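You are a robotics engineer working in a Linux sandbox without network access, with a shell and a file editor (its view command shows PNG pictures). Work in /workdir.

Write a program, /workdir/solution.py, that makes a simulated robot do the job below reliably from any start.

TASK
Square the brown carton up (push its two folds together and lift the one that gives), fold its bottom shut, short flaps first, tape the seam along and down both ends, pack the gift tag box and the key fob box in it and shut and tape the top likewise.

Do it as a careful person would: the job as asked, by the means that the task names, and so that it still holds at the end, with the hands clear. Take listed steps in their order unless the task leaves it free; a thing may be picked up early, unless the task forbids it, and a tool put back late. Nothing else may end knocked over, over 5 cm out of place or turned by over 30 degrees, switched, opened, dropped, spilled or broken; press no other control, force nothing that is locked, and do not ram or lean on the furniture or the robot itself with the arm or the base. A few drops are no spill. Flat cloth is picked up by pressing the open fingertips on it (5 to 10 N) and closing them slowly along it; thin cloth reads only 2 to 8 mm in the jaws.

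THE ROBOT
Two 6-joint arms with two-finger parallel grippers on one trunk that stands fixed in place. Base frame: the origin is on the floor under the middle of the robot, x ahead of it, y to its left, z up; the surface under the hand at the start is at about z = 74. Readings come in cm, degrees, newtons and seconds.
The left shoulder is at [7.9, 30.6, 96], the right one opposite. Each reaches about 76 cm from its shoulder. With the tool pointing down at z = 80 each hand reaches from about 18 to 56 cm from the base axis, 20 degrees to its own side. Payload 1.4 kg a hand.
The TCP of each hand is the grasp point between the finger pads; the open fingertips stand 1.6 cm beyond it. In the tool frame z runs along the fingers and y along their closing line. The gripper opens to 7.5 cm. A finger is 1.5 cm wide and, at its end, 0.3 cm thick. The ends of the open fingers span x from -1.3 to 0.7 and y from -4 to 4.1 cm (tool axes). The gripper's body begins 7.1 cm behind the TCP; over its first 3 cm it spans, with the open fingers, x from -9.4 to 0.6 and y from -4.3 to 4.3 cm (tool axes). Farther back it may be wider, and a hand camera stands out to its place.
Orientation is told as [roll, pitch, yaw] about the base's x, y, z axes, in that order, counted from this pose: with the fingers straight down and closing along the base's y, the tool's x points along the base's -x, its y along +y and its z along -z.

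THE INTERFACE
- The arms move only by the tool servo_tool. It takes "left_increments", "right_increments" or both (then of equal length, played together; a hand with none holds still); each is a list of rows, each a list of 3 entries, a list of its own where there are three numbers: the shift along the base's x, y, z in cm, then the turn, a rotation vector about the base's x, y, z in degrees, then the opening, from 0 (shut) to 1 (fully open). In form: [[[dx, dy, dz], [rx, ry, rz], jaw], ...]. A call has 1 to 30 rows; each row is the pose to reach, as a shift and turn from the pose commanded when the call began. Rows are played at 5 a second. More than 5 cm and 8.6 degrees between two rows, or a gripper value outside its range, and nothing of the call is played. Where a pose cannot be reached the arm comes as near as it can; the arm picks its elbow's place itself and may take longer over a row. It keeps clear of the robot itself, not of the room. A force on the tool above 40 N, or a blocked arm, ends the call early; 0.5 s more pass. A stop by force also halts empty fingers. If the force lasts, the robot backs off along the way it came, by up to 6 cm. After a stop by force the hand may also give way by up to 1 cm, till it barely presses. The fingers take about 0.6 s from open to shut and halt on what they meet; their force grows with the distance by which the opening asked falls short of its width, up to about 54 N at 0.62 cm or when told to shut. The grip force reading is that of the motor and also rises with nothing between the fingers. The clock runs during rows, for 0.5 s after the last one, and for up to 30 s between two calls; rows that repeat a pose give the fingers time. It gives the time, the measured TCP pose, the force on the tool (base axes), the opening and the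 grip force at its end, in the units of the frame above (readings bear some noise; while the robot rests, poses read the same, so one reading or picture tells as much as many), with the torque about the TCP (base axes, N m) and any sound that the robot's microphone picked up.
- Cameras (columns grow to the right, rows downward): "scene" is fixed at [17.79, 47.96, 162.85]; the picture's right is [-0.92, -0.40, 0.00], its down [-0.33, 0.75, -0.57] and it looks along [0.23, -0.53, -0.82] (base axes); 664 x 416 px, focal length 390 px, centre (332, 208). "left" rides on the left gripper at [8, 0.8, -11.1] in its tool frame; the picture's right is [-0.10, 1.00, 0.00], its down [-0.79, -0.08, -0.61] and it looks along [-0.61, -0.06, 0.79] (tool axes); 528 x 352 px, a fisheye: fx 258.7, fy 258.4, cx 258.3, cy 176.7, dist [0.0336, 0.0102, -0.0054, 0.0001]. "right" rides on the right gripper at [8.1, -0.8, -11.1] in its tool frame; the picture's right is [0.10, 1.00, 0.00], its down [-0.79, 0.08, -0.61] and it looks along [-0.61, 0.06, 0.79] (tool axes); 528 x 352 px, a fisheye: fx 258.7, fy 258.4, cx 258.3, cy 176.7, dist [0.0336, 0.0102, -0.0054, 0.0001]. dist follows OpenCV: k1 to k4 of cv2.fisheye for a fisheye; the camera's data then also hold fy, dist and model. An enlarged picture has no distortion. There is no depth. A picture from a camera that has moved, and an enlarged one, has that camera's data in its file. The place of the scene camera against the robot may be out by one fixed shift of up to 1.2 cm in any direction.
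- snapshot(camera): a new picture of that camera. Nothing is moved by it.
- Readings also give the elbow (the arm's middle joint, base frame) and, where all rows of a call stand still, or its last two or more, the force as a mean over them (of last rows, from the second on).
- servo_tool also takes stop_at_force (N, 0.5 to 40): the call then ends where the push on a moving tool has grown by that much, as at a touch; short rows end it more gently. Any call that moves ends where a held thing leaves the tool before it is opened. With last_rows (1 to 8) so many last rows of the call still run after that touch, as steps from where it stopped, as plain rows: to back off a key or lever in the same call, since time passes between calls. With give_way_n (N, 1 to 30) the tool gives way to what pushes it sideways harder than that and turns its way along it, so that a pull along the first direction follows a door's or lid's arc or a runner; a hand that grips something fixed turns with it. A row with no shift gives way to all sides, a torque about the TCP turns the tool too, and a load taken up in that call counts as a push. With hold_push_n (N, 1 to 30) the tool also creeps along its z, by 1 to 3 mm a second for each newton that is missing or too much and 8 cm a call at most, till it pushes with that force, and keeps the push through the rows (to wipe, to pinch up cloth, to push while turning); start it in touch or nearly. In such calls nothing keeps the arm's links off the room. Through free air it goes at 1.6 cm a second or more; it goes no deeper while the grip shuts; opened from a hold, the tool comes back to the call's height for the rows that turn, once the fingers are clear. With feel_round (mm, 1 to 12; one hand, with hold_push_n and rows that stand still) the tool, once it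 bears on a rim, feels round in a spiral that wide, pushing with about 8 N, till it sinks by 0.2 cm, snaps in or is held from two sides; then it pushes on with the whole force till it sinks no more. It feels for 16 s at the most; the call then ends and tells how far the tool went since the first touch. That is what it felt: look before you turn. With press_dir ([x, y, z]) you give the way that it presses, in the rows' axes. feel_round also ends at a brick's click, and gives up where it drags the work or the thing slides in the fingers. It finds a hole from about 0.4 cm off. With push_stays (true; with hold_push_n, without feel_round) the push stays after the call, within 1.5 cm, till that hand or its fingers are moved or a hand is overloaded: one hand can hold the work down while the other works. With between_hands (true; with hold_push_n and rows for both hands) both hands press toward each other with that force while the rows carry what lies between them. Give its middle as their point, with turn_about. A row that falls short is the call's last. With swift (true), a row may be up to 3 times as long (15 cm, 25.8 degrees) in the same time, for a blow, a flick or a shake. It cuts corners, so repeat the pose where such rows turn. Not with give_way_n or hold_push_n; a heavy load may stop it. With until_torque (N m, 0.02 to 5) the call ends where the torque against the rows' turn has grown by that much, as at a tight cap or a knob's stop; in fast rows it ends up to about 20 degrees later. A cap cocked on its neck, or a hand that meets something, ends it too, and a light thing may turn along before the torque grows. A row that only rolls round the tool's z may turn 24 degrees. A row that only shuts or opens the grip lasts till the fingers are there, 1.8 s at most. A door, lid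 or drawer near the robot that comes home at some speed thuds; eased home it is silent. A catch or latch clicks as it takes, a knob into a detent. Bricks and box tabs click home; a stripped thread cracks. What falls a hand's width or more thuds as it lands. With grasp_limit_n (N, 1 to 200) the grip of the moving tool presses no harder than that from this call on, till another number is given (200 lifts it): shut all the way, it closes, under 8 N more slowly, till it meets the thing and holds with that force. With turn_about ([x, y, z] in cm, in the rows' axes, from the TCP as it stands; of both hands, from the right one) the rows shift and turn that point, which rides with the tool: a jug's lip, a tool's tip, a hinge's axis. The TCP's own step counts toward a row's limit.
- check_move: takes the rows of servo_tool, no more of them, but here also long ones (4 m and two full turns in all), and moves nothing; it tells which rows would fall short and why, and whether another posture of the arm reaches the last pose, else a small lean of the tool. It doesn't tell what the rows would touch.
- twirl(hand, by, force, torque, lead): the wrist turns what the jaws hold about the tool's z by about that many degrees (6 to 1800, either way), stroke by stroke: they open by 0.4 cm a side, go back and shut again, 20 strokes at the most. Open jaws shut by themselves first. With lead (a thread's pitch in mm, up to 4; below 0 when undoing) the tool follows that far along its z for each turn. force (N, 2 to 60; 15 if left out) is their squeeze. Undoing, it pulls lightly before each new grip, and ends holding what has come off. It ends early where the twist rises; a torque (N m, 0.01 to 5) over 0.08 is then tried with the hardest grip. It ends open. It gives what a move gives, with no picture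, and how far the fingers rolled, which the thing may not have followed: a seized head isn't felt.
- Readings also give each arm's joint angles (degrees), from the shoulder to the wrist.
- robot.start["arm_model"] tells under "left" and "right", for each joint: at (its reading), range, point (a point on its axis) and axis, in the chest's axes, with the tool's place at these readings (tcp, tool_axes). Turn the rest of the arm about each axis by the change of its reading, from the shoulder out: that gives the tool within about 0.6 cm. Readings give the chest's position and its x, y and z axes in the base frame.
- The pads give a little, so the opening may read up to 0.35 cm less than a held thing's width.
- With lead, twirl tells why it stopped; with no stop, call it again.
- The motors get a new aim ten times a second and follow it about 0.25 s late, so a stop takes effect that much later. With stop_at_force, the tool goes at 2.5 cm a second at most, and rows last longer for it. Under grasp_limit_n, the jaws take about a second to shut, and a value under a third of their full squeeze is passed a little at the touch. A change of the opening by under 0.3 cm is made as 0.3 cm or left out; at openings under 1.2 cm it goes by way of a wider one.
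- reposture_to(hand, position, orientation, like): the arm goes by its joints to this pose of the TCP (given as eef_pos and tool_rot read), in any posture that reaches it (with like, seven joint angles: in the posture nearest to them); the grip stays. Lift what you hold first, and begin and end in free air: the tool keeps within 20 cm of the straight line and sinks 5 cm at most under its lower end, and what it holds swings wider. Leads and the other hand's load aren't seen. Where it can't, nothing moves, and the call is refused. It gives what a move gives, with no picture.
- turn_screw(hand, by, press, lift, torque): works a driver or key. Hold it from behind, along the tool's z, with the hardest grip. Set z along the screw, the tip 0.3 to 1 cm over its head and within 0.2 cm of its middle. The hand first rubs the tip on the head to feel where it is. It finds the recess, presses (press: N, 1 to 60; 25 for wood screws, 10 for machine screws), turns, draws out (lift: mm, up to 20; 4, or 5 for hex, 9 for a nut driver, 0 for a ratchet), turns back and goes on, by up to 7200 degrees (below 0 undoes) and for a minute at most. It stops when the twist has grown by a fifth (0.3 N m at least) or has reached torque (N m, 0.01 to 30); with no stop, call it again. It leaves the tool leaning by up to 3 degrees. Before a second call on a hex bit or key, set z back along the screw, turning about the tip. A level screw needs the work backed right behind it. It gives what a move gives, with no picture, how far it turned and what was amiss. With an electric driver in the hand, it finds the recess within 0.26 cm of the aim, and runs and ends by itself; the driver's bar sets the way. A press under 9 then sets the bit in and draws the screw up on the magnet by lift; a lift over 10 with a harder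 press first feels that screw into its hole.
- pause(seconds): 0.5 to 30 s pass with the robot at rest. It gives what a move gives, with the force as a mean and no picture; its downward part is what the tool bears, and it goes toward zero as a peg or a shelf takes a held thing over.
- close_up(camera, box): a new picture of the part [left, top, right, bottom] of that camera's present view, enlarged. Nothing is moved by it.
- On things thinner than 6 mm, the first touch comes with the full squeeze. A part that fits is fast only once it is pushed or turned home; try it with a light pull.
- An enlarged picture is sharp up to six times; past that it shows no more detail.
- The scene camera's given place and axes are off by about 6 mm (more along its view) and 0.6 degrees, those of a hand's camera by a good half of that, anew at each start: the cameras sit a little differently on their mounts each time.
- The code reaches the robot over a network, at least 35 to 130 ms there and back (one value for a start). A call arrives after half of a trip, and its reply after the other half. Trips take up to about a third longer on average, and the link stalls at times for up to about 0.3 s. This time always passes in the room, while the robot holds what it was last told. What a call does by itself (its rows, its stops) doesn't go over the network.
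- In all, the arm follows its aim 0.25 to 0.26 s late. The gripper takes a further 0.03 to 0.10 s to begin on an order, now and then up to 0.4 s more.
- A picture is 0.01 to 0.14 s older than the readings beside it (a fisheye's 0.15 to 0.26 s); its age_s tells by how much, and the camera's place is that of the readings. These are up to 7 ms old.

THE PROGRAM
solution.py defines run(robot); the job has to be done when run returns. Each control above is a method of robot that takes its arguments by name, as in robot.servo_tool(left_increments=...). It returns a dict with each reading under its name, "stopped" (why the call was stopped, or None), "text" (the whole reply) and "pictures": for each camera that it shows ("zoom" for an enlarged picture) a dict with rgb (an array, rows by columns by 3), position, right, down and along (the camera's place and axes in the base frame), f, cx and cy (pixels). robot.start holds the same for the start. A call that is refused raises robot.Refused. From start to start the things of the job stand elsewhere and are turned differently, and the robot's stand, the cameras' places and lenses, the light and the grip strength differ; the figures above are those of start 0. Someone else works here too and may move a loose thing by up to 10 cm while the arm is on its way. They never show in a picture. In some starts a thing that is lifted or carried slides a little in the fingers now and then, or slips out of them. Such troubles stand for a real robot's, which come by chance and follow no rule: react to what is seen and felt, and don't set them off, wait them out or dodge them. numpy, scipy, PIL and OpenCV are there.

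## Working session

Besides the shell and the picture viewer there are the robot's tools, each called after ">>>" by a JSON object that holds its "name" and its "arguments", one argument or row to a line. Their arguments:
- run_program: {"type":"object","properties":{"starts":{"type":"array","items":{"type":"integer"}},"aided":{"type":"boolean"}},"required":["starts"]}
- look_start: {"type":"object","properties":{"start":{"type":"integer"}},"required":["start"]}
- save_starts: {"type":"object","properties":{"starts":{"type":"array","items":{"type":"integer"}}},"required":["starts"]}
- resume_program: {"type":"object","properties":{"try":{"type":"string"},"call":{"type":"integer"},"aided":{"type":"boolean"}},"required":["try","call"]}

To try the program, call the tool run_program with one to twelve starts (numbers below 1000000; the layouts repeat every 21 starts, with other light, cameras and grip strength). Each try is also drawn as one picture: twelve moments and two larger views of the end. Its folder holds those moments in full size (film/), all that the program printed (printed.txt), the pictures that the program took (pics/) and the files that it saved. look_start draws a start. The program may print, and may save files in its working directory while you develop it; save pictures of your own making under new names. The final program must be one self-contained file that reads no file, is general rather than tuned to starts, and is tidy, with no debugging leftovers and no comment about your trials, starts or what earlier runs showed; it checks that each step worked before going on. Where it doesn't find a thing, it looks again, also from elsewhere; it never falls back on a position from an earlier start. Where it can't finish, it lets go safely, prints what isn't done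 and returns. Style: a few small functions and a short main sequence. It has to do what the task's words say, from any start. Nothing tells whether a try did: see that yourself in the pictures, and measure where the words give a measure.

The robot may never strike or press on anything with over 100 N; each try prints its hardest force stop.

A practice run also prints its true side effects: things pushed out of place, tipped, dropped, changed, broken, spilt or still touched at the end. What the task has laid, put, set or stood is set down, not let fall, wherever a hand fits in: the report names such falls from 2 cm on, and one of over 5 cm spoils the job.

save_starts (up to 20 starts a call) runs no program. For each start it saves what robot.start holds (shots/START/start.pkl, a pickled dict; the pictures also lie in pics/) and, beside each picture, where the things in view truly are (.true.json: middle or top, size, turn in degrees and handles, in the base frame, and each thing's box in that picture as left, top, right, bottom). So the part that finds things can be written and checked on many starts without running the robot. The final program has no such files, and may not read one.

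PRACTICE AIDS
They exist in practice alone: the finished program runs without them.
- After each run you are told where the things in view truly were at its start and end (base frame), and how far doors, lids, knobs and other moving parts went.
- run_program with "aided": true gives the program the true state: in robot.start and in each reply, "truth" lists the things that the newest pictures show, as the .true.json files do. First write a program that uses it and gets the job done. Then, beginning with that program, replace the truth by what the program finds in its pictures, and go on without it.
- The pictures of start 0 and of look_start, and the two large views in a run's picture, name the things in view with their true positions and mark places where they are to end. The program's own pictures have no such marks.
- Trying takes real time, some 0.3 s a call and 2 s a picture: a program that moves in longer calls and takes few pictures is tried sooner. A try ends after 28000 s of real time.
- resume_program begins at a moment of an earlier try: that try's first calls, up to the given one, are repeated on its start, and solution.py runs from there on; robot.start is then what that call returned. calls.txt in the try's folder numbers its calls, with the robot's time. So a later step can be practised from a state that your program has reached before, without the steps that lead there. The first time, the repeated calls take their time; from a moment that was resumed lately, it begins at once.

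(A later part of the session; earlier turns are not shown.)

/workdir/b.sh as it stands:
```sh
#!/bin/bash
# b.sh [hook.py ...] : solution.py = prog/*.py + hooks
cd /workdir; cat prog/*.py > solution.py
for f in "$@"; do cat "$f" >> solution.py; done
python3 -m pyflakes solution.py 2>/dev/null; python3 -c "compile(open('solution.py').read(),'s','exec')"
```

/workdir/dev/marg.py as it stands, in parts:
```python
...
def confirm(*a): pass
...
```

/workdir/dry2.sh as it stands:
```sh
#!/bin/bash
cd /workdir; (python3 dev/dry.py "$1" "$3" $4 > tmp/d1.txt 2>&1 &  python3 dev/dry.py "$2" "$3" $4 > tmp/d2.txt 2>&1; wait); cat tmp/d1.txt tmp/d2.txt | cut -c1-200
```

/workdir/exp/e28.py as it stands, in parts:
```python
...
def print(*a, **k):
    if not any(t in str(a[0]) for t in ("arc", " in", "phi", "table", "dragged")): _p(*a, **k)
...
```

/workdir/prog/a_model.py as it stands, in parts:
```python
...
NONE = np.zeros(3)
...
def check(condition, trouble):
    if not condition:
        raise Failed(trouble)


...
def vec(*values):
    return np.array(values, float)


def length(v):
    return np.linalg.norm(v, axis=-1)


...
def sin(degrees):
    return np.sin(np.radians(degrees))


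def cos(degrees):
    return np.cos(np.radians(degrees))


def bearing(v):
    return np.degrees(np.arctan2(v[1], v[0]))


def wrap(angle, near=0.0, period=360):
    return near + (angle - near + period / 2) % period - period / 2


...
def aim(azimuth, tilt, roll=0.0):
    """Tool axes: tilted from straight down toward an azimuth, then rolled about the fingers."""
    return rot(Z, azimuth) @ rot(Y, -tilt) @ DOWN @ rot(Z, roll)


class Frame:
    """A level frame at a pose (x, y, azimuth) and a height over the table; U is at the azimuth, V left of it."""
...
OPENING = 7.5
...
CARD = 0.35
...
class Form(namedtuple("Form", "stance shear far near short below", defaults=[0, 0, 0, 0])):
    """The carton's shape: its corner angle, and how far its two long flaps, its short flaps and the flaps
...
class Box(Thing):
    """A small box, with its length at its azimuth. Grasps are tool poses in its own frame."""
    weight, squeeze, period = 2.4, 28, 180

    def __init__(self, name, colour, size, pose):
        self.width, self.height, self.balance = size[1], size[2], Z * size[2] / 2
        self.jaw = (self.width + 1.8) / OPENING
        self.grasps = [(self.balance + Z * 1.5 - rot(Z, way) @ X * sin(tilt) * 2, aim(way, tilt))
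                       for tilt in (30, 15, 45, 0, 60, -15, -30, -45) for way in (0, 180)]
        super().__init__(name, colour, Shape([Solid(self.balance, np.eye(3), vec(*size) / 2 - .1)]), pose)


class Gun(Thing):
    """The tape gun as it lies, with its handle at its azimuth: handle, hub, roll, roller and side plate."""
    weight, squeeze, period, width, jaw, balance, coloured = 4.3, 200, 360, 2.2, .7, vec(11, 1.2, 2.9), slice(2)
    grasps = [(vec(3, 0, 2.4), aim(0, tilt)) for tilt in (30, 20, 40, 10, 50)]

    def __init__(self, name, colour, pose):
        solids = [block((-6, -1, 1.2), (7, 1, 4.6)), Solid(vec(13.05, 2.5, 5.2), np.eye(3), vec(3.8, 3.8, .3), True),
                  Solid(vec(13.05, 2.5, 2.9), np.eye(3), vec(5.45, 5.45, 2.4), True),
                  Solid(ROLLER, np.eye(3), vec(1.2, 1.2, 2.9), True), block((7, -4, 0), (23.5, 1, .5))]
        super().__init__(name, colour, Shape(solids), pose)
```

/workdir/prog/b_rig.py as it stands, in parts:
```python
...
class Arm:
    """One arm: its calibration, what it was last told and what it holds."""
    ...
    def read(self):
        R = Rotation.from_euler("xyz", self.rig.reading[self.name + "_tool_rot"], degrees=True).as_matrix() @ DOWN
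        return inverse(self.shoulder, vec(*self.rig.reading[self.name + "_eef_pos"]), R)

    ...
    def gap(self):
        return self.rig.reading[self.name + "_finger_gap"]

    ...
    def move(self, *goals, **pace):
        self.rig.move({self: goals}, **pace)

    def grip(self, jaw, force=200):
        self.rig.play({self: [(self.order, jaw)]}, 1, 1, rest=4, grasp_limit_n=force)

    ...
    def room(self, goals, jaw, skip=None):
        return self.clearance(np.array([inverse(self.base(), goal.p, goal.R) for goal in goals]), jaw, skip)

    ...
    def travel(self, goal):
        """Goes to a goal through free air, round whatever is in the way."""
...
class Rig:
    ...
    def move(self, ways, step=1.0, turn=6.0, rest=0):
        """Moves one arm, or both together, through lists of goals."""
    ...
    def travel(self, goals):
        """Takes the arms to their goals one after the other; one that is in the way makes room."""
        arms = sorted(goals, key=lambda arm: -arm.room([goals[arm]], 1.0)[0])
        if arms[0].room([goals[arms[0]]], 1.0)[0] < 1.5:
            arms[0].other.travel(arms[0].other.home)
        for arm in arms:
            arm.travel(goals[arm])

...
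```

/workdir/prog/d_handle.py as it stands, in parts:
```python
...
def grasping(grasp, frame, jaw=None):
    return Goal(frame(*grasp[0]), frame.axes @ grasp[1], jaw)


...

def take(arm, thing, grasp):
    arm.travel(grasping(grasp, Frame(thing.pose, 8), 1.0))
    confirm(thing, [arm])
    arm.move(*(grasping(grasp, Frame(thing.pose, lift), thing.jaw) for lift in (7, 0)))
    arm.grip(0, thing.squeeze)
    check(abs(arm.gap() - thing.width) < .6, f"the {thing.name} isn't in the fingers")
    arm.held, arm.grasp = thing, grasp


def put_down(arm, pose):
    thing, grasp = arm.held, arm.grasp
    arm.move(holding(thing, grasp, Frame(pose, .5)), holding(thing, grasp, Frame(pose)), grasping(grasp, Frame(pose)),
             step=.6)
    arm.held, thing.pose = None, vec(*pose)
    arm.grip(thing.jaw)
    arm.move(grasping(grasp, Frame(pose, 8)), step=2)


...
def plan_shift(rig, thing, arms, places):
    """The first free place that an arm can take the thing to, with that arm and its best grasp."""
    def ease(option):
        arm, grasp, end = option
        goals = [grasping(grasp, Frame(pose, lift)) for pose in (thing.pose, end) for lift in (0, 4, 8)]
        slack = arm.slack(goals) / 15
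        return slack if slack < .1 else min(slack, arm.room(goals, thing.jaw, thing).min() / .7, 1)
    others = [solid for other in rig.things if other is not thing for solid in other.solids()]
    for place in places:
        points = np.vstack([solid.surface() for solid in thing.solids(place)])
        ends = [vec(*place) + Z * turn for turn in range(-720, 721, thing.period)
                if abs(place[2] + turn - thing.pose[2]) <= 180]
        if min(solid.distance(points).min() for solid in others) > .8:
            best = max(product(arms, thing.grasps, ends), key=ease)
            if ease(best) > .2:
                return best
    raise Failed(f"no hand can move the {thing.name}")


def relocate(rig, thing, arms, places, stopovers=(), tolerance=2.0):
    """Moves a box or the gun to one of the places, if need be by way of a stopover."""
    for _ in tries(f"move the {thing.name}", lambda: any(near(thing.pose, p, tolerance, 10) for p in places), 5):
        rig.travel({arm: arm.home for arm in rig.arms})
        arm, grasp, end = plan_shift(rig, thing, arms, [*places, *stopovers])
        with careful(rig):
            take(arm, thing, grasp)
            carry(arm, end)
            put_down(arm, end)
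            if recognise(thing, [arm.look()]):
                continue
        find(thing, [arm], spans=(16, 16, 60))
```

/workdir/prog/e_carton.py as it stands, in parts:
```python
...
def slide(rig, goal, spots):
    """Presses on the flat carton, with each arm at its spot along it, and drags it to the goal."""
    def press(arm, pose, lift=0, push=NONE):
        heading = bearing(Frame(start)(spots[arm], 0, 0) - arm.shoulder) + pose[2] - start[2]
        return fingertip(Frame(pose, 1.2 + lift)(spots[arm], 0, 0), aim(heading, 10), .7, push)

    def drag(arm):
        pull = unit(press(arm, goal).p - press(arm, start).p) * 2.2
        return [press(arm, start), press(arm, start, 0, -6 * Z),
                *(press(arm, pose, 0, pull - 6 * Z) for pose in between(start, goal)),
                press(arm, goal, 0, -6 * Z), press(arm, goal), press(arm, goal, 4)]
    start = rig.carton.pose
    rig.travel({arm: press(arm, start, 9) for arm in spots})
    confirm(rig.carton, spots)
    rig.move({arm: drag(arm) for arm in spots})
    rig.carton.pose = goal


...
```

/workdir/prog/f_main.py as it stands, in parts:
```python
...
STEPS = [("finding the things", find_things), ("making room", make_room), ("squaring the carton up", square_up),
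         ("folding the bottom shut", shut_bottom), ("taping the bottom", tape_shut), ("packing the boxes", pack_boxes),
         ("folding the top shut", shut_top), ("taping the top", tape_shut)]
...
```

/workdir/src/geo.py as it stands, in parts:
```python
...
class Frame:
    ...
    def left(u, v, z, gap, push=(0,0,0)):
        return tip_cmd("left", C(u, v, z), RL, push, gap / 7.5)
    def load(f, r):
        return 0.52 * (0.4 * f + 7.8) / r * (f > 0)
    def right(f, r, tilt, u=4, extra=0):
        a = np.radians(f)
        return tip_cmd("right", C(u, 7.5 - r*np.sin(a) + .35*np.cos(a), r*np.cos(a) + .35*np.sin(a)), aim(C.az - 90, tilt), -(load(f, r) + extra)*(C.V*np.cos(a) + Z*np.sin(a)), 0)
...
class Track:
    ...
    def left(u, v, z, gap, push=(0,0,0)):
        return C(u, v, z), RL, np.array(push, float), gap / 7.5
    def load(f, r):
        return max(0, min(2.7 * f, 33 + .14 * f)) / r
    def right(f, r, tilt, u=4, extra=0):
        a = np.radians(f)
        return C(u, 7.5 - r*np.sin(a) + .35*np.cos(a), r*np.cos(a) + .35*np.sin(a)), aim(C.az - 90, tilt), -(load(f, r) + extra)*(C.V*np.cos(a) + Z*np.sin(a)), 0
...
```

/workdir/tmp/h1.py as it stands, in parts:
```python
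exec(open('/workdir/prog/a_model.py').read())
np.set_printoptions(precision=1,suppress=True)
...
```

```bash
cd /workdir; python3 - <<'E'
p='prog/a_model.py'; s=open(p).read()
s=s.replace('''    weight, squeeze, period = 2.4, 28, 180
''','''    weight, squeeze, period, jaw, skews = 2.4, 28, 180, 1.0, (0, -14, 14)
''').replace('''        self.jaw = (self.width + 1.8) / OPENING
''','').replace('''    grasps = [(vec(3, 0, 2.4), aim(0, tilt)) for tilt in (30, 20, 40, 10, 50)]''','''    grasps, skews = [(vec(3, 0, 2.4), aim(0, tilt)) for tilt in (30, 20, 40, 10, 50)], (0,)''')
open(p,'w').write(s)
p='prog/d_handle.py'; s=open(p).read()
a=s.index('def take('); b=s.index('def put_down(')
s=s[:a]+'''def take(arm, thing, grasp, skew=0):
    """Grips the thing; fingers that come down askew turn it by that much."""
    arm.travel(grasping(grasp, Frame(thing.pose + Z * skew, 8), 1.0))
    confirm(thing, [arm])
    thing.pose = thing.pose + Z * skew
    arm.move(*(grasping(grasp, Frame(thing.pose, lift), thing.jaw) for lift in (7, 0)))
    arm.grip(0, thing.squeeze)
    check(abs(arm.gap() - thing.width) < .6, f"the {thing.name} isn't in the fingers")
    arm.held, arm.grasp = thing, grasp


'''+s[b:]
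s=s.replace('''        arm, grasp, end = option
        goals = [grasping(grasp, Frame(pose, lift)) for pose in (thing.pose, end) for lift in (0, 4, 8)]
        slack = arm.slack(goals) / 15
        return slack if slack < .1 else min(slack, arm.room(goals, thing.jaw, thing).min() / .7, 1)
''','''        arm, grasp, skew, end = option
        goals = [grasping(grasp, Frame(pose, lift)) for pose in (thing.pose + Z * skew, end) for lift in (0, 4, 8)]
        slack = arm.slack(goals) / 15
        return slack if slack < .1 else min(slack, arm.room(goals, thing.jaw, thing).min() / .7, 1 - abs(skew) / 30)
''').replace('product(arms, thing.grasps, ends)','product(arms, thing.grasps, thing.skews, ends)').replace('arm, grasp, end = plan_shift','arm, grasp, skew, end = plan_shift').replace('''            take(arm, thing, grasp)
            carry''','''            take(arm, thing, grasp, skew)
            carry''').replace("with that arm and its best grasp.","with that arm, its best grasp and skew.")
open(p,'w').write(s)
E
./dry2.sh "range(0,10)" "range(10,21)" [1,2] 3
```

```text
0 1 times [37, 230, 276] calls 140 pics 48 cpu 8
0 2 times [37, 229, 275] calls 140 pics 48 cpu 8
1 1 times [38, 197, 245] calls 127 pics 46 cpu 8
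1 2 times [38, 198, 246] calls 128 pics 46 cpu 8
2 1 times [45, 195, 241] calls 121 pics 42 cpu 8
2 2 times [45, 187, 234] calls 119 pics 42 cpu 7
3 1 times [39, 202, 250] calls 130 pics 46 cpu 8
3 2 times [39, 203, 250] calls 130 pics 46 cpu 8
4 1 times [39, 202, 248] calls 129 pics 46 cpu 8
    find_thin travel<find_things             margin   1.3 r4 apart  25.7 stand  16.2 shoulder  18.2
4 2 times [39, 209, 255] calls 130 pics 46 cpu 8
    find_thin travel<find_things             margin   1.3 r4 apart  25.4 stand  16.2 shoulder  18.2
5 1 times [40, 195, 242] calls 121 pics 42 cpu 8
    find_thin travel<find_things             margin   0.3 r4 apart  16.7 stand  17.2 shoulder  17.8
5 2 times [40, 194, 240] calls 122 pics 42 cpu 8
    find_thin travel<find_things             margin   0.3 r4 apart  16.7 stand  17.2 shoulder  17.5
6 1 times [45, 186, 231] calls 119 pics 42 cpu 7
6 2 times [45, 195, 241] calls 121 pics 42 cpu 7
7 1 times [37, 192, 239] calls 128 pics 46 cpu 7
7 2 times [37, 199, 247] calls 128 pics 46 cpu 8
few views 0
8 1 times [31, 220, 266] calls 135 pics 45 cpu 8
few views 0
Trouble: the left arm can't reach [48.  5. 86.]
   at ['lay_out:37', 'slide:22', 'travel:202', 'travel:124', 'check:31']
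  FAILED start 8 seed 2 [array([  44.5 ,   -7.3 , -107.53]), array([ 59.06,  21.05, -12.62]), array([ 59.07,  31.36, 362.32]), array([ 47.74, -62.6 ,   1.32])] [-0.17 -0.91 -0.83 -4.24 -0.57  1.85] [-
8 2 times [31] calls 67 pics 21 cpu 3
9 1 times [44, 207, 253] calls 130 pics 46 cpu 8
9 2 times [44, 203, 248] calls 130 pics 46 cpu 8
10 1 times [38, 205, 252] calls 129 pics 46 cpu 8
10 2 times [38, 199, 247] calls 128 pics 46 cpu 8
11 1 times [40, 205, 252] calls 130 pics 46 cpu 8
11 2 times [40, 208, 254] calls 130 pics 46 cpu 8
12 1 times [37, 203, 249] calls 127 pics 46 cpu 8
12 2 times [37, 201, 247] calls 127 pics 46 cpu 8
13 1 times [41, 182, 229] calls 119 pics 42 cpu 7
13 2 times [40, 175, 221] calls 119 pics 42 cpu 7
Trouble: the left arm can't reach [49.  5. 86.]
   at ['lay_out:37', 'slide:22', 'travel:202', 'travel:124', 'check:31']
  FAILED start 14 seed 1 [array([  44.06,   -7.21, -112.44]), array([ 58.86,  21.04, -11.77]), array([ 59.33,  31.04, 178.64]), array([ 48.43, -60.84,  23.19])] [-0.51  0.13 -0.54 -3.13  0.2  -0.95] [
14 1 times [42] calls 61 pics 22 cpu 3
Trouble: the left arm can't reach [49.  5. 86.]
   at ['lay_out:37', 'slide:22', 'travel:202', 'travel:124', 'check:31']
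  FAILED start 14 seed 2 [array([  44.53,   -7.47, -114.27]), array([ 58.9 ,  21.03, -11.16]), array([ 58.58,  31.04, 180.3 ]), array([ 48.49, -60.75,  26.43])] [ 1.08  0.18  0.64 -2.64  0.69  1.06] [
14 2 times [43] calls 61 pics 22 cpu 3
15 1 times [38, 194, 241] calls 128 pics 46 cpu 8
15 2 times [38, 202, 248] calls 130 pics 46 cpu 8
16 1 times [40, 183, 230] calls 119 pics 42 cpu 8
16 2 times [39, 181, 227] calls 119 pics 42 cpu 8
17 1 times [38, 199, 245] calls 129 pics 46 cpu 8
17 2 times [38, 186, 233] calls 127 pics 46 cpu 8
18 1 times [41, 206, 253] calls 130 pics 46 cpu 9
18 2 times [42, 184, 231] calls 119 pics 42 cpu 8
19 1 times [38, 190, 236] calls 120 pics 42 cpu 7
19 2 times [38, 185, 232] calls 118 pics 42 cpu 7
Traceback (most recent call last):
  File "/workdir/dev/dry.py", line 63, in <module>
    for seed in eval(a[1]) if len(a)>1 else [0]: dry(s,seed,'-v' in sys.argv,upto=int(a[2]) if len(a)>2 else None)
                                                 ~~~^^^^^^^^^^^^^^^^^^^^^^^^^^^^^^^^^^^^^^^^^^^^^^^^^^^^^^^^^^^^^^
  File "/workdir/dev/dry.py", line 5, in dry
    G=globals(); m=Mock(G,start); T=m.T; rng=np.random.default_rng(seed*100+start)
                   ~~~~^^^^^^^^^
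  File "/workdir/dev/mock.py", line 11, in __init__
    s.G=G; s.start=pickle.load(open(f'/workdir/shots/{start}/start.pkl','rb')); s.T=truth_of(start); s.start['truth']=list(s.T.values())
                               ~~~~^^^^^^^^^^^^^^^^^^^^^^^^^^^^^^^^^^^^^^^^^^
FileNotFoundError: [Errno 2] No such file or directory: '/workdir/shots/20/start.pkl'
```

```bash
cd /workdir; df -h /workdir | tail -1; du -sh runs; python3 - <<'E'
p='prog/e_carton.py'; s=open(p).read()
s=s.replace('aim(heading, 10), .7, push)','aim(heading, 16), .7, push)').replace('press(arm, start, 9) for','press(arm, start, 7) for')
open(p,'w').write(s)
E
cat > dev/hook.py <<'E'


# ================= dev hook
import sys, pickle, zlib
np.set_printoptions(precision=1, suppress=True, linewidth=200)
D = dict(n=0, seen={}, shots=[], states={}, last={}, theta=2, recs=[], rig=None, t=0, fit=None)
NAMES = {"F": "brown carton", "R": "brown carton right wall", "B": "brown carton back wall", "L": "brown carton left wall"}
for _s, _n in (("F", "front"), ("R", "right"), ("B", "back"), ("L", "left")):
    NAMES[_s + "BF"], NAMES[_s + "TF"] = f"brown carton {_n} bottom flap", f"brown carton {_n} top flap"
def panels(theta, flaps):
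    u, w, n = np.eye(3); s = u * cos(theta) + n * sin(theta); L = -11 * u + n * CARD / 2; out = []
    for name, a, e, ln, hh, inward in (("F", L, u, 22, 5.05, n), ("R", L + 22 * u, s, 15, 4.7, np.cross(s, w)), ("B", L + 15 * s, u, 22, 5.05, -n), ("L", L, s, 15, 4.7, -np.cross(s, w))):
        mid = a + e * ln / 2 - inward * CARD / 2; out.append((name, mid))
        for end, sg in (("B", -1), ("T", 1)):
            f = flaps.get(name + end + "F", 0); out.append((name + end + "F", mid + sg * w * hh + (sg * w * cos(f) + inward * sin(f)) * 3.8))
    return out
def true_carton(S=None):
    S = S or D["seen"]; now = lambda k: S[NAMES[k]]["now"]
    th = [now(k) if k != "B" else 180 - now(k) for k in "LRB" if NAMES[k] in S]
    theta = D["theta"] = th[0] if th else D["theta"]
    flaps = {k: now(k) for k in NAMES if len(k) == 3 and NAMES[k] in S}
    B = panels(theta, flaps); mid = np.mean([b[1] for b in B if len(b[0]) == 1], 0)
    M = np.array([b[1] - mid for b in B if NAMES[b[0]] in S]); P = np.array([S[NAMES[b[0]]]["centre"] for b in B if NAMES[b[0]] in S])
    if len(P) < 3: return None
    A = Rotation.align_vectors(P - P.mean(0), M - M.mean(0))[0].as_matrix()
    return P.mean(0) - A @ M.mean(0), A, theta, flaps
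def true_pose(thing):
    S = D["seen"]
    if thing.colour == "brown":
        t = true_carton()
        if t is None: return None, ""
        c, A, th, fl = t; up = np.abs(A[2]).argmax()
        return vec(*c[:2], bearing(A[:, 1 if up == 0 else 0])), f"z{c[2]:.1f} tilt{np.degrees(np.arccos(min(1,abs(A[2, up])))):.0f} th{th:.0f} " + " ".join(f"{k[:2]}{v:.0f}" for k, v in fl.items() if abs(v) > 3)
    t = S.get({"tape gun": "blue tape gun"}.get(thing.name, thing.name))
    if t is None: return None, ""
    return (vec(*t["handles"][0][:2], t["yaw"]), "") if thing.colour == "blue" else (vec(*t["centre"][:2], t["yaw"] + 90), f"z{t['centre'][2]:.1f}")
def where(k=2):
    f, N = sys._getframe(1), []
    while f:
        if f.f_code.co_name[0] not in "<_" and f.f_code.co_name not in ("call", "play", "move", "both", "roll", "run", "go", "where", "log", "recognise", "tell"): N.append(f.f_code.co_name)
        if f.f_code.co_name == "run": break
        f = f.f_back
    return "<".join(N[:k])
def log(*a): print(f"[{D['n']} {D['t']:.0f}s]", *a)
def tell(thing, tag=""):
    p, info = true_pose(thing)
    if p is None: return log(tag, thing.name, thing.pose, "no truth")
    e = thing.pose - p; e[2] = wrap(e[2], period=180)
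    log(tag, thing.name.split()[1], thing.pose, "err", e, info)
def state(rig):
    return dict(arms=[(a.errors, a.order, a.give, a.jaw, a.mount, a.held and a.held.name, a.grasp) for a in rig.arms], n=D["n"], extra={k: v for k, v in vars(rig).items() if isinstance(v, (int, float, np.ndarray, bool))},
                things={t.name: (t.pose.copy(), tuple(t.form) if isinstance(t.form, Form) else None, t in rig.things, getattr(t, "home", None)) for t in (rig.carton, rig.tags, rig.fobs, rig.gun)})
def restore(rig, S):
    T = {t.name: t for t in rig.things}; D["n"] = S["n"]; vars(rig).update(S.get("extra", {}))
    for a, s in zip(rig.arms, S["arms"]): a.errors, a.order, a.give, a.jaw, a.mount, held, a.grasp = s; a.held = T.get(held)
    for name, (pose, form, there, home) in S["things"].items():
        t = T[name]; t.pose = pose; t.home = home
        if form: t.form = Form(*form)
        if not there: rig.things.remove(t)
class _Robot:
    def __init__(s, r): s.r, s.start, s.Refused = r, r.start, r.Refused
    def __getattr__(s, name):
        def _f(**k):
            rig = D["rig"]
            if rig: D["states"][D["n"]] = pickle.dumps(state(rig))
            D["n"] += 1
            try: r = getattr(s.r, name)(**k)
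            except s.Refused as e: log("REFUSED", where(), e); raise
            D["t"] = r.get("t", D["t"])
            if r.get("truth"): D["seen"] = {t["name"]: t for t in r["truth"]}
            if r.get("stopped"): log("STOP", where(), r["stopped"])
            for l in r["text"].splitlines():
                if l.startswith("heard:") or "out of reach" in l: log(where(), l[:150])
            if rig:
                for t in (rig.tags, rig.fobs, rig.gun):
                    p = true_pose(t)[0]
                    if p is not None:
                        if t.name in D["last"] and length(p[:2] - D["last"][t.name][:2]) > 1.5 and t not in (rig.left.held, rig.right.held): log("MOVED", t.name, D["last"][t.name], p, where())
                        D["last"][t.name] = p
            if name == "snapshot" and k["camera"] != "scene":
                D["shots"].append((k["camera"], r["pictures"][k["camera"]], {**{a: b for a, b in rig.reading.items() if a not in ("pictures", "truth")}, "errors": (rig.left.errors.copy(), rig.right.errors.copy()), "seen": D["seen"], "n": D["n"]}))
            return r
        return _f
_look, _recognise, _best_fit, _calibrate, _run, _move = Arm.look, recognise, best_fit, calibrate, run, Rig.move
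def look(arm):
    v = _look(arm); v.index = len(D["shots"]) - 1; return v
Arm.look = look
def best_fit(*a):
    f = _best_fit(*a); D["fit"].append(f); return f
def recognise(thing, views, forms=(), *a, **k):
    D["fit"] = []; before = thing.pose.copy(); D["recs"].append((D["n"], thing.name, before, [tuple(f) for f in forms or [thing.form] if isinstance(f, Form)], [v.index for v in views], a, k, where()))
    ok = _recognise(thing, views, forms, *a, **k); f = next((f for f in D["fit"] if f.form is thing.form), D["fit"][0])
    tell(thing, f"{'' if ok else 'NOT FOUND '}{where()} #{len(D['recs']) - 1} {f.count}/{f.share:.2f} d{length((thing.pose - before)[:2]):.1f} " + (",".join(str(x)[:4] for x in thing.form) if len(forms) > 1 else ""))
    return ok
def calibrate(rig, count):
    s = _calibrate(rig, count); tell(rig.carton, f"calib {s:.2f} L{rig.left.errors[:9]} R{rig.right.errors[:9]}"); return s
def move(rig, ways, *a, **k):
    _move(rig, ways, *a, **k); w = where(1)
    if any(x in w for x in VERBOSE):
        t = true_pose(rig.carton)
        log(" ", w, *[f"{arm.name[0]} miss{arm.pose()[0] - g[-1].p}" for arm, g in ways.items()], t[0], t[1])
Rig.move = move
VERBOSE = ("slide", "push_folds", "tumble", "centre", "short", "crease", "drag", "shut_flaps", "run_tape", "lower_in")
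RESUME, ONLY = None, None
class _Rig(Rig):
    def __init__(s, robot):
        if RESUME and not robot.start.get("pictures", {}).keys() >= {"left", "right"}:
            robot.start = {**robot.start, "pictures": {h: dict(position=NONE, right=X, down=Y, along=Z) for h in ("left", "right")}}
        super().__init__(robot); D["rig"] = s
        if RESUME: restore(s, pickle.loads(RESUME))
Rig = _Rig
def run(robot):
    r = _Robot(robot); D["seen"] = {t["name"]: t for t in robot.start.get("truth", [])}
    if ONLY: STEPS[:] = ONLY
    STEPS[:] = [(n, (lambda rig, n=n, f=f: (log("=====", n), f(rig)))) for n, f in STEPS]
    try: _run(r)
    finally:
        pickle.dump((robot.start, D["shots"], D["seen"], D["recs"]), open("data.pkl", "wb")); pickle.dump(D["states"], open("states.pkl", "wb"))
E
cat > rs.sh <<'E'
#!/bin/bash
# rs.sh RUN CALL 'python: ONLY = ...' : build for resume_program
cd /workdir; python3 - "$@" > tmp/_resume.py <<'P'
import sys,pickle
S=pickle.load(open(f'runs/{sys.argv[1]}/states.pkl','rb'))
print('RESUME =',repr(S[int(sys.argv[2])])); print(sys.argv[3])
P
./b.sh dev/hook.py tmp/_resume.py
E
chmod +x rs.sh; echo 'ONLY = STEPS[:5]' > tmp/o.py; ./b.sh dev/hook.py tmp/o.py
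```

```text
/dev/vda        252G  2.2G   80G   3% /
671M	runs
```

>>> {"name": "run_program", "arguments": {
  "starts": [13,10],
  "aided": true
}}

```text
start 13: the program ran to its end; ended at 555 s after 329 calls; force stops 0; side effects: none; picture: runs/088_start13/film.png
truly, at the start (base frame, cm): brown carton middle [45.3, -11.9, 74.2], turned -90.0 degrees; gift tag box middle [62.5, 8.4, 77.7], turned -69.0 degrees; brown carton inside top [40.9, -11.9, 81.8], turned -90.0 degrees; key fob box middle [48.1, 21.5, 77.0], turned -135.0 degrees; brown carton back bottom flap middle [36.4, -26.9, 75.1], turned to 0.0 degrees (shut 90.0, open 0.0); brown carton back wall middle [45.3, -26.9, 75.1], turned to 178.0 degrees (shut 90.0, open 0.0); brown carton back top flap middle [54.2, -27.0, 75.1], turned to 0.0 degrees (shut 90.0, open 0.0); blue tape gun middle [59.5, -46.9, 76.9], turned -22.0 degrees
truly, at the end (base frame, cm): brown carton middle [45.1, 3.5, 74.2], turned -85.0 degrees; gift tag box middle [60.1, 23.1, 77.7], turned -117.0 degrees; key fob box middle [59.3, 31.3, 77.0], turned -90.0 degrees; brown carton back bottom flap middle [36.8, -2.9, 88.5], turned to 0.0 degrees (shut 90.0, open 0.0); brown carton left bottom flap middle [35.9, 11.0, 81.4], turned to 0.0 degrees (shut 90.0, open 0.0); brown carton right bottom flap middle [38.0, -11.2, 81.2], turned to -0.0 degrees (shut 90.0, open 0.0); brown carton back wall middle [45.6, -2.1, 88.5], turned to 112.0 degrees (shut 90.0, open 0.0); brown carton left wall middle [44.3, 11.8, 81.4], turned to 68.0 degrees (shut 90.0, open 0.0); brown carton right wall middle [46.4, -10.4, 81.3], turned to 68.0 degrees (shut 90.0, open 0.0); brown carton left top flap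 middle [52.8, 12.6, 81.4], turned to 1.3 degrees (shut 90.0, open 0.0); brown carton back top flap middle [54.5, -1.2, 88.5], turned to -1.0 degrees (shut 90.0, open 0.0); brown carton front bottom flap middle [36.3, 2.7, 74.2], turned to 0.3 degrees (shut 90.0, open 0.0); brown carton right top flap middle [54.9, -9.6, 81.2], turned to -0.0 degrees (shut 90.0, open 0.0)
truly, parts that move: brown carton back bottom flap turns from 90 (shut) to 0 (open) degrees: 0 at the start, 0 to 0 on the way, 0 at the end; brown carton back wall turns from 90 (shut) to 0 (open) degrees: 178 at the start, 45 to 178 on the way, 112 at the end; brown carton back top flap turns from 90 (shut) to 0 (open) degrees: 0 at the start, -1 to 0 on the way, -1 at the end; brown carton front bottom flap turns from 90 (shut) to 0 (open) degrees: 0 at the start, 0 to 0.3 on the way, 0.3 at the end; brown carton left bottom flap turns from 90 (shut) to 0 (open) degrees: 0 at the start, 0 to 0 on the way, 0 at the end; brown carton left wall turns from 90 (shut) to 0 (open) degrees: 2 at the start, 2 to 135 on the way, 68 at the end; brown carton left top flap turns from 90 (shut) to 0 (open) degrees: 0 at the start, 0 to 3.7 on the way, 1.3 at the end; brown carton front top flap turns from 90 (shut) to 0 (open) degrees: 0 at the start, 0 to 0 on the way, 0 at the end
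r [-0.  -0.8 -0.9] z81.2 tilt0 th65 
Trouble: the brown carton has been moved
[219 358s] NOT FOUND find<turn_to #22 144/0.46 d0.0 lyin,69,0,0,0,0 carton [ 44.   -4.9 -92.7] err [-0.  -0.8 -0.9] z81.2 tilt0 th65 
[225 369s] find<turn_to #23 388/0.57 d0.2 lyin,69,0,0,0,0 carton [ 44.   -5.1 -94.3] err [-0.  -1.  -2.5] z81.2 tilt0 th65 
[231 382s] NOT FOUND confirm<centre #24 164/0.47 d0.0  carton [ 44.   -5.1 -94.3] err [-0.  -1.  -2.5] z81.2 tilt0 th65 
Trouble: the brown carton has been moved
[239 392s] NOT FOUND find<turn_to #25 136/0.40 d0.0 lyin,69,0,0,0,0 carton [ 44.   -5.1 -94.3] err [-0.  -1.  -2.5] z81.2 tilt0 th65 
[245 403s] find<turn_to #26 400/0.58 d0.1 lyin,69,0,0,0,0 carton [ 44.   -5.  -94.2] err [-0.  -1.  -2.3] z81.2 tilt0 th65 
[251 417s] NOT FOUND confirm<centre #27 167/0.47 d0.0  carton [ 44.   -5.  -94.2] err [-0.  -1.  -2.3] z81.2 tilt0 th65 
Trouble: the brown carton has been moved
[259 428s] NOT FOUND find<turn_to #28 136/0.40 d0.0 lyin,69,0,0,0,0 carton [ 44.   -5.  -94.2] err [-0.  -1.  -2.3] z81.2 tilt0 th65 
[265 439s] NOT FOUND find<turn_to #29 314/0.48 d0.0 lyin,69,0,0,0,0 carton [ 44.   -5.  -94.2] err [-0.  -1.  -2.3] z81.2 tilt0 th65 
[271 448s] find<turn_to #30 360/0.63 d0.3 lyin,69,0,0,0,0 carton [ 44.2  -4.7 -92.3] err [ 0.1 -0.7 -0.5] z81.2 tilt0 th65 
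[277 463s] confirm<centre #31 189/0.53 d0.7  carton [ 44.   -4.1 -93. ] err [-0.  -0.  -1.2] z81.2 tilt0 th65 
[278 469s]   centre l miss[-0.1  0.1 -0. ] r miss[-0.1  0.1  0.1] [ 45.4   0.7 -84.6] z81.3 tilt0 th68 
[284 477s] find<turn_to #32 200/0.62 d0.7 lyin,69,0,0,0,0 carton [ 45.6   0.7 -86.3] err [ 0.2 -0.1 -1.8] z81.3 tilt0 th68 
[290 487s] NOT FOUND confirm<tumble #33 128/0.47 d0.0  carton [ 45.6   0.7 -86.3] err [ 0.2 -0.1 -1.8] z81.3 tilt0 th68 
Trouble: the brown carton has been moved
[298 498s] find<turn_to #34 186/0.60 d0.1 lyin,69,0,0,0,0 carton [ 45.6   0.8 -86.2] err [ 0.2  0.1 -1.6] z81.3 tilt0 th68 
[304 509s] NOT FOUND confirm<tumble #35 124/0.42 d0.0  carton [ 45.6   0.8 -86.2] err [ 0.2  0.1 -1.6] z81.3 tilt0 th68 
Trouble: the brown carton has been moved
[312 520s] find<turn_to #36 181/0.58 d0.0 lyin,69,0,0,0,0 carton [ 45.6   0.8 -86.3] err [ 0.2  0.1 -1.7] z81.3 tilt0 th68 
Trouble: it didn't work to turn the carton
[319 534s] confirm<take #37 84/0.97 d0.9  gun [  46.9  -46.8 -101.6] err [-0.1 -0.4 -0.6] 
[327 551s] relocate<tidy_up #38 74/0.95 d0.3  gun [ 49.5 -45.2 -21.2] err [-0.3 -0.2 -1.2] 
Not done: folding the bottom shut, taping the bottom

start 10: the program ran to its end; ended at 618 s after 347 calls; force stops 0; side effects: none; picture: runs/088_start10/film.png
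truly, at the start (base frame, cm): brown carton middle [45.4, -6.0, 74.2], turned -45.0 degrees; gift tag box middle [55.5, 14.9, 77.7], turned -72.0 degrees; brown carton inside top [42.3, -9.1, 81.8], turned -45.0 degrees; key fob box middle [39.4, 26.7, 77.0], turned 91.0 degrees; brown carton left bottom flap middle [36.9, -9.5, 74.8], turned to 0.0 degrees (shut 90.0, open 0.0); brown carton front bottom flap middle [39.1, -12.2, 74.2], turned to 0.0 degrees (shut 90.0, open 0.0); brown carton left wall middle [43.0, -3.5, 74.8], turned to 2.0 degrees (shut 90.0, open 0.0); brown carton back bottom flap middle [49.7, -22.9, 75.1], turned to 0.0 degrees (shut 90.0, open 0.0); brown carton left top flap middle [49.0, 2.5, 74.8], turned to 0.0 degrees (shut 90.0, open 0.0); brown carton front top flap middle [51.8, 0.3, 74.2], turned to 0.0 degrees (shut 90.0, open 0.0); brown carton back wall middle [56.0, -16.6, 75.1], turned to 178.0 degrees (shut 90.0, open 0.0); brown carton back top flap middle [62.3, -10.4, 75.1], turned to 0.0 degrees (shut 90.0, open 0.0)
truly, at the end (base frame, cm): brown carton middle [43.9, 1.8, 74.2], turned -93.0 degrees; gift tag box middle [60.9, 21.3, 77.7], turned -100.0 degrees; key fob box middle [59.0, 30.9, 77.0], turned 91.0 degrees; brown carton back bottom flap middle [34.8, -4.3, 88.1], turned to 0.0 degrees (shut 90.0, open 0.0); brown carton right bottom flap middle [34.8, -12.3, 81.0], turned to 0.0 degrees (shut 90.0, open 0.0); brown carton left bottom flap middle [35.8, 10.1, 81.2], turned to 0.0 degrees (shut 90.0, open 0.0); brown carton back wall middle [43.7, -4.7, 88.1], turned to 115.7 degrees (shut 90.0, open 0.0); brown carton right wall middle [43.3, -12.6, 81.0], turned to 64.3 degrees (shut 90.0, open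 0.0); brown carton left wall middle [44.3, 9.7, 81.2], turned to 64.3 degrees (shut 90.0, open 0.0); brown carton back top flap middle [52.5, -5.1, 88.1], turned to -0.5 degrees (shut 90.0, open 0.0); brown carton right top flap middle [51.8, -13.0, 81.0], turned to 0.0 degrees (shut 90.0, open 0.0); brown carton front bottom flap middle [35.1, 2.2, 74.2], turned to 0.2 degrees (shut 90.0, open 0.0); brown carton left top flap middle [52.8, 9.2, 81.2], turned to 1.3 degrees (shut 90.0, open 0.0)
truly, parts that move: brown carton left bottom flap turns from 90 (shut) to 0 (open) degrees: 0 at the start, 0 to 0 on the way, 0 at the end; brown carton front bottom flap turns from 90 (shut) to 0 (open) degrees: 0 at the start, 0 to 0.2 on the way, 0.2 at the end; brown carton left wall turns from 90 (shut) to 0 (open) degrees: 2 at the start, 2 to 135 on the way, 64.3 at the end; brown carton back bottom flap turns from 90 (shut) to 0 (open) degrees: 0 at the start, 0 to 0 on the way, 0 at the end; brown carton left top flap turns from 90 (shut) to 0 (open) degrees: 0 at the start, 0 to 3 on the way, 1.3 at the end; brown carton front top flap turns from 90 (shut) to 0 (open) degrees: 0 at the start, 0 to 0 on the way, 0 at the end; brown carton back wall turns from 90 (shut) to 0 (open) degrees: 178 at the start, 45 to 178 on the way, 115.7 at the end; brown carton back top flap turns from 90 (shut) to 0 (open) degrees: 0 at the start, -0.5 to 0 on the way, -0.5 at the end
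0 th64 
[229 390s] find<turn_to #20 333/0.58 d0.4 lyin,69,0,0,0,0 carton [ 44.1  -2.2 -93.4] err [ 0.3 -0.8 -0.8] z81.1 tilt0 th64 
[236 411s] NOT FOUND confirm<tumble #21 117/0.42 d0.0  carton [ 44.1  -2.2 -93.4] err [ 0.3 -0.8 -0.8] z81.1 tilt0 th64 
Trouble: the brown carton has been moved
[244 422s] NOT FOUND find<turn_to #22 146/0.43 d0.0 lyin,69,0,0,0,0 carton [ 44.1  -2.2 -93.4] err [ 0.3 -0.8 -0.8] z81.1 tilt0 th64 
[250 433s] NOT FOUND find<turn_to #23 269/0.42 d0.0 lyin,69,0,0,0,0 carton [ 44.1  -2.2 -93.4] err [ 0.3 -0.8 -0.8] z81.1 tilt0 th64 
[256 443s] find<turn_to #24 307/0.53 d0.1 lyin,69,0,0,0,0 carton [ 44.1  -2.1 -93. ] err [ 0.3 -0.7 -0.4] z81.1 tilt0 th64 
[263 463s] NOT FOUND confirm<tumble #25 127/0.45 d0.0  carton [ 44.1  -2.1 -93. ] err [ 0.3 -0.7 -0.4] z81.1 tilt0 th64 
Trouble: the brown carton has been moved
[271 474s] NOT FOUND find<turn_to #26 146/0.44 d0.0 lyin,69,0,0,0,0 carton [ 44.1  -2.1 -93. ] err [ 0.3 -0.7 -0.4] z81.1 tilt0 th64 
[277 485s] find<turn_to #27 333/0.51 d0.7 lyin,69,0,0,0,0 carton [ 43.7  -2.7 -95.3] err [-0.1 -1.3 -2.7] z81.1 tilt0 th64 
[283 499s] NOT FOUND confirm<centre #28 152/0.42 d0.0  carton [ 43.7  -2.7 -95.3] err [-0.1 -1.3 -2.7] z81.1 tilt0 th64 
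Trouble: the brown carton has been moved
[291 508s] NOT FOUND find<turn_to #29 149/0.43 d0.0 lyin,69,0,0,0,0 carton [ 43.7  -2.7 -95.3] err [-0.1 -1.3 -2.7] z81.1 tilt0 th64 
[297 520s] NOT FOUND find<turn_to #30 298/0.45 d0.0 lyin,69,0,0,0,0 carton [ 43.7  -2.7 -95.3] err [-0.1 -1.3 -2.7] z81.1 tilt0 th64 
[303 530s] find<turn_to #31 353/0.61 d0.6 lyin,69,0,0,0,0 carton [ 44.1  -2.3 -93.7] err [ 0.3 -0.8 -1.1] z81.1 tilt0 th64 
[310 550s] NOT FOUND confirm<tumble #32 106/0.37 d0.0  carton [ 44.1  -2.3 -93.7] err [ 0.3 -0.8 -1.1] z81.1 tilt0 th64 
Trouble: the brown carton has been moved
[318 562s] NOT FOUND find<turn_to #33 133/0.40 d0.0 lyin,69,0,0,0,0 carton [ 44.1  -2.3 -93.7] err [ 0.3 -0.8 -1.1] z81.1 tilt0 th64 
[324 572s] NOT FOUND find<turn_to #34 330/0.47 d0.0 lyin,69,0,0,0,0 carton [ 44.1  -2.3 -93.7] err [ 0.3 -0.8 -1.1] z81.1 tilt0 th64 
[330 581s] NOT FOUND find<turn_to #35 308/0.49 d0.0 lyin,69,0,0,0,0 carton [ 44.1  -2.3 -93.7] err [ 0.3 -0.8 -1.1] z81.1 tilt0 th64 
Trouble: the brown carton isn't to be seen
[337 596s] confirm<take #36 69/0.83 d1.0  gun [ 47.1 -46.7 -99.5] err [-0.3 -0.4  0.5] 
[345 614s] relocate<tidy_up #37 73/0.94 d0.8  gun [ 41.2 -49.9   1.2] err [-0.9 -0.6 -0.8] 
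Not done: folding the bottom shut, taping the bottom
```

```bash
cd /workdir; ls; wc -l prog/*; cat b.sh rs.sh pr.sh; ls runs | tail -5; ls runs/088_start13
```

```text
b.sh
dev
dry.py
dry2.sh
exp
fit2.py
fit3.py
fitcam.py
last.sh
mk.sh
mont.py
pic.py
pics
pr.sh
prog
rs.sh
runs
shots
solution.py
src
start0
td.py
tmp
  273 prog/a_model.py
  219 prog/b_rig.py
  233 prog/c_see.py
  116 prog/d_handle.py
  424 prog/e_carton.py
   67 prog/f_main.py
 1332 total
#!/bin/bash
# b.sh [hook.py ...] : solution.py = prog/*.py + hooks
cd /workdir; cat prog/*.py > solution.py
for f in "$@"; do cat "$f" >> solution.py; done
python3 -m pyflakes solution.py 2>/dev/null; python3 -c "compile(open('solution.py').read(),'s','exec')"
#!/bin/bash
# rs.sh RUN CALL 'python: ONLY = ...' : build for resume_program
cd /workdir; python3 - "$@" > tmp/_resume.py <<'P'
import sys,pickle
S=pickle.load(open(f'runs/{sys.argv[1]}/states.pkl','rb'))
print('RESUME =',repr(S[int(sys.argv[2])])); print(sys.argv[3])
P
./b.sh dev/hook.py tmp/_resume.py
#!/bin/bash
cd /workdir; cat $(ls -d runs/* | tail -1)/printed.txt | sed 's/ u \[[^]]*\] w \[[^]]*\]//; s/ res .*//' | cut -c1-${2:-200} | head -${1:-60}
086_start12
086_start19
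087_start19
088_start10
088_start13
calls.txt
data.pkl
film
film.png
pics
printed.txt
solution.py
states.pkl
```

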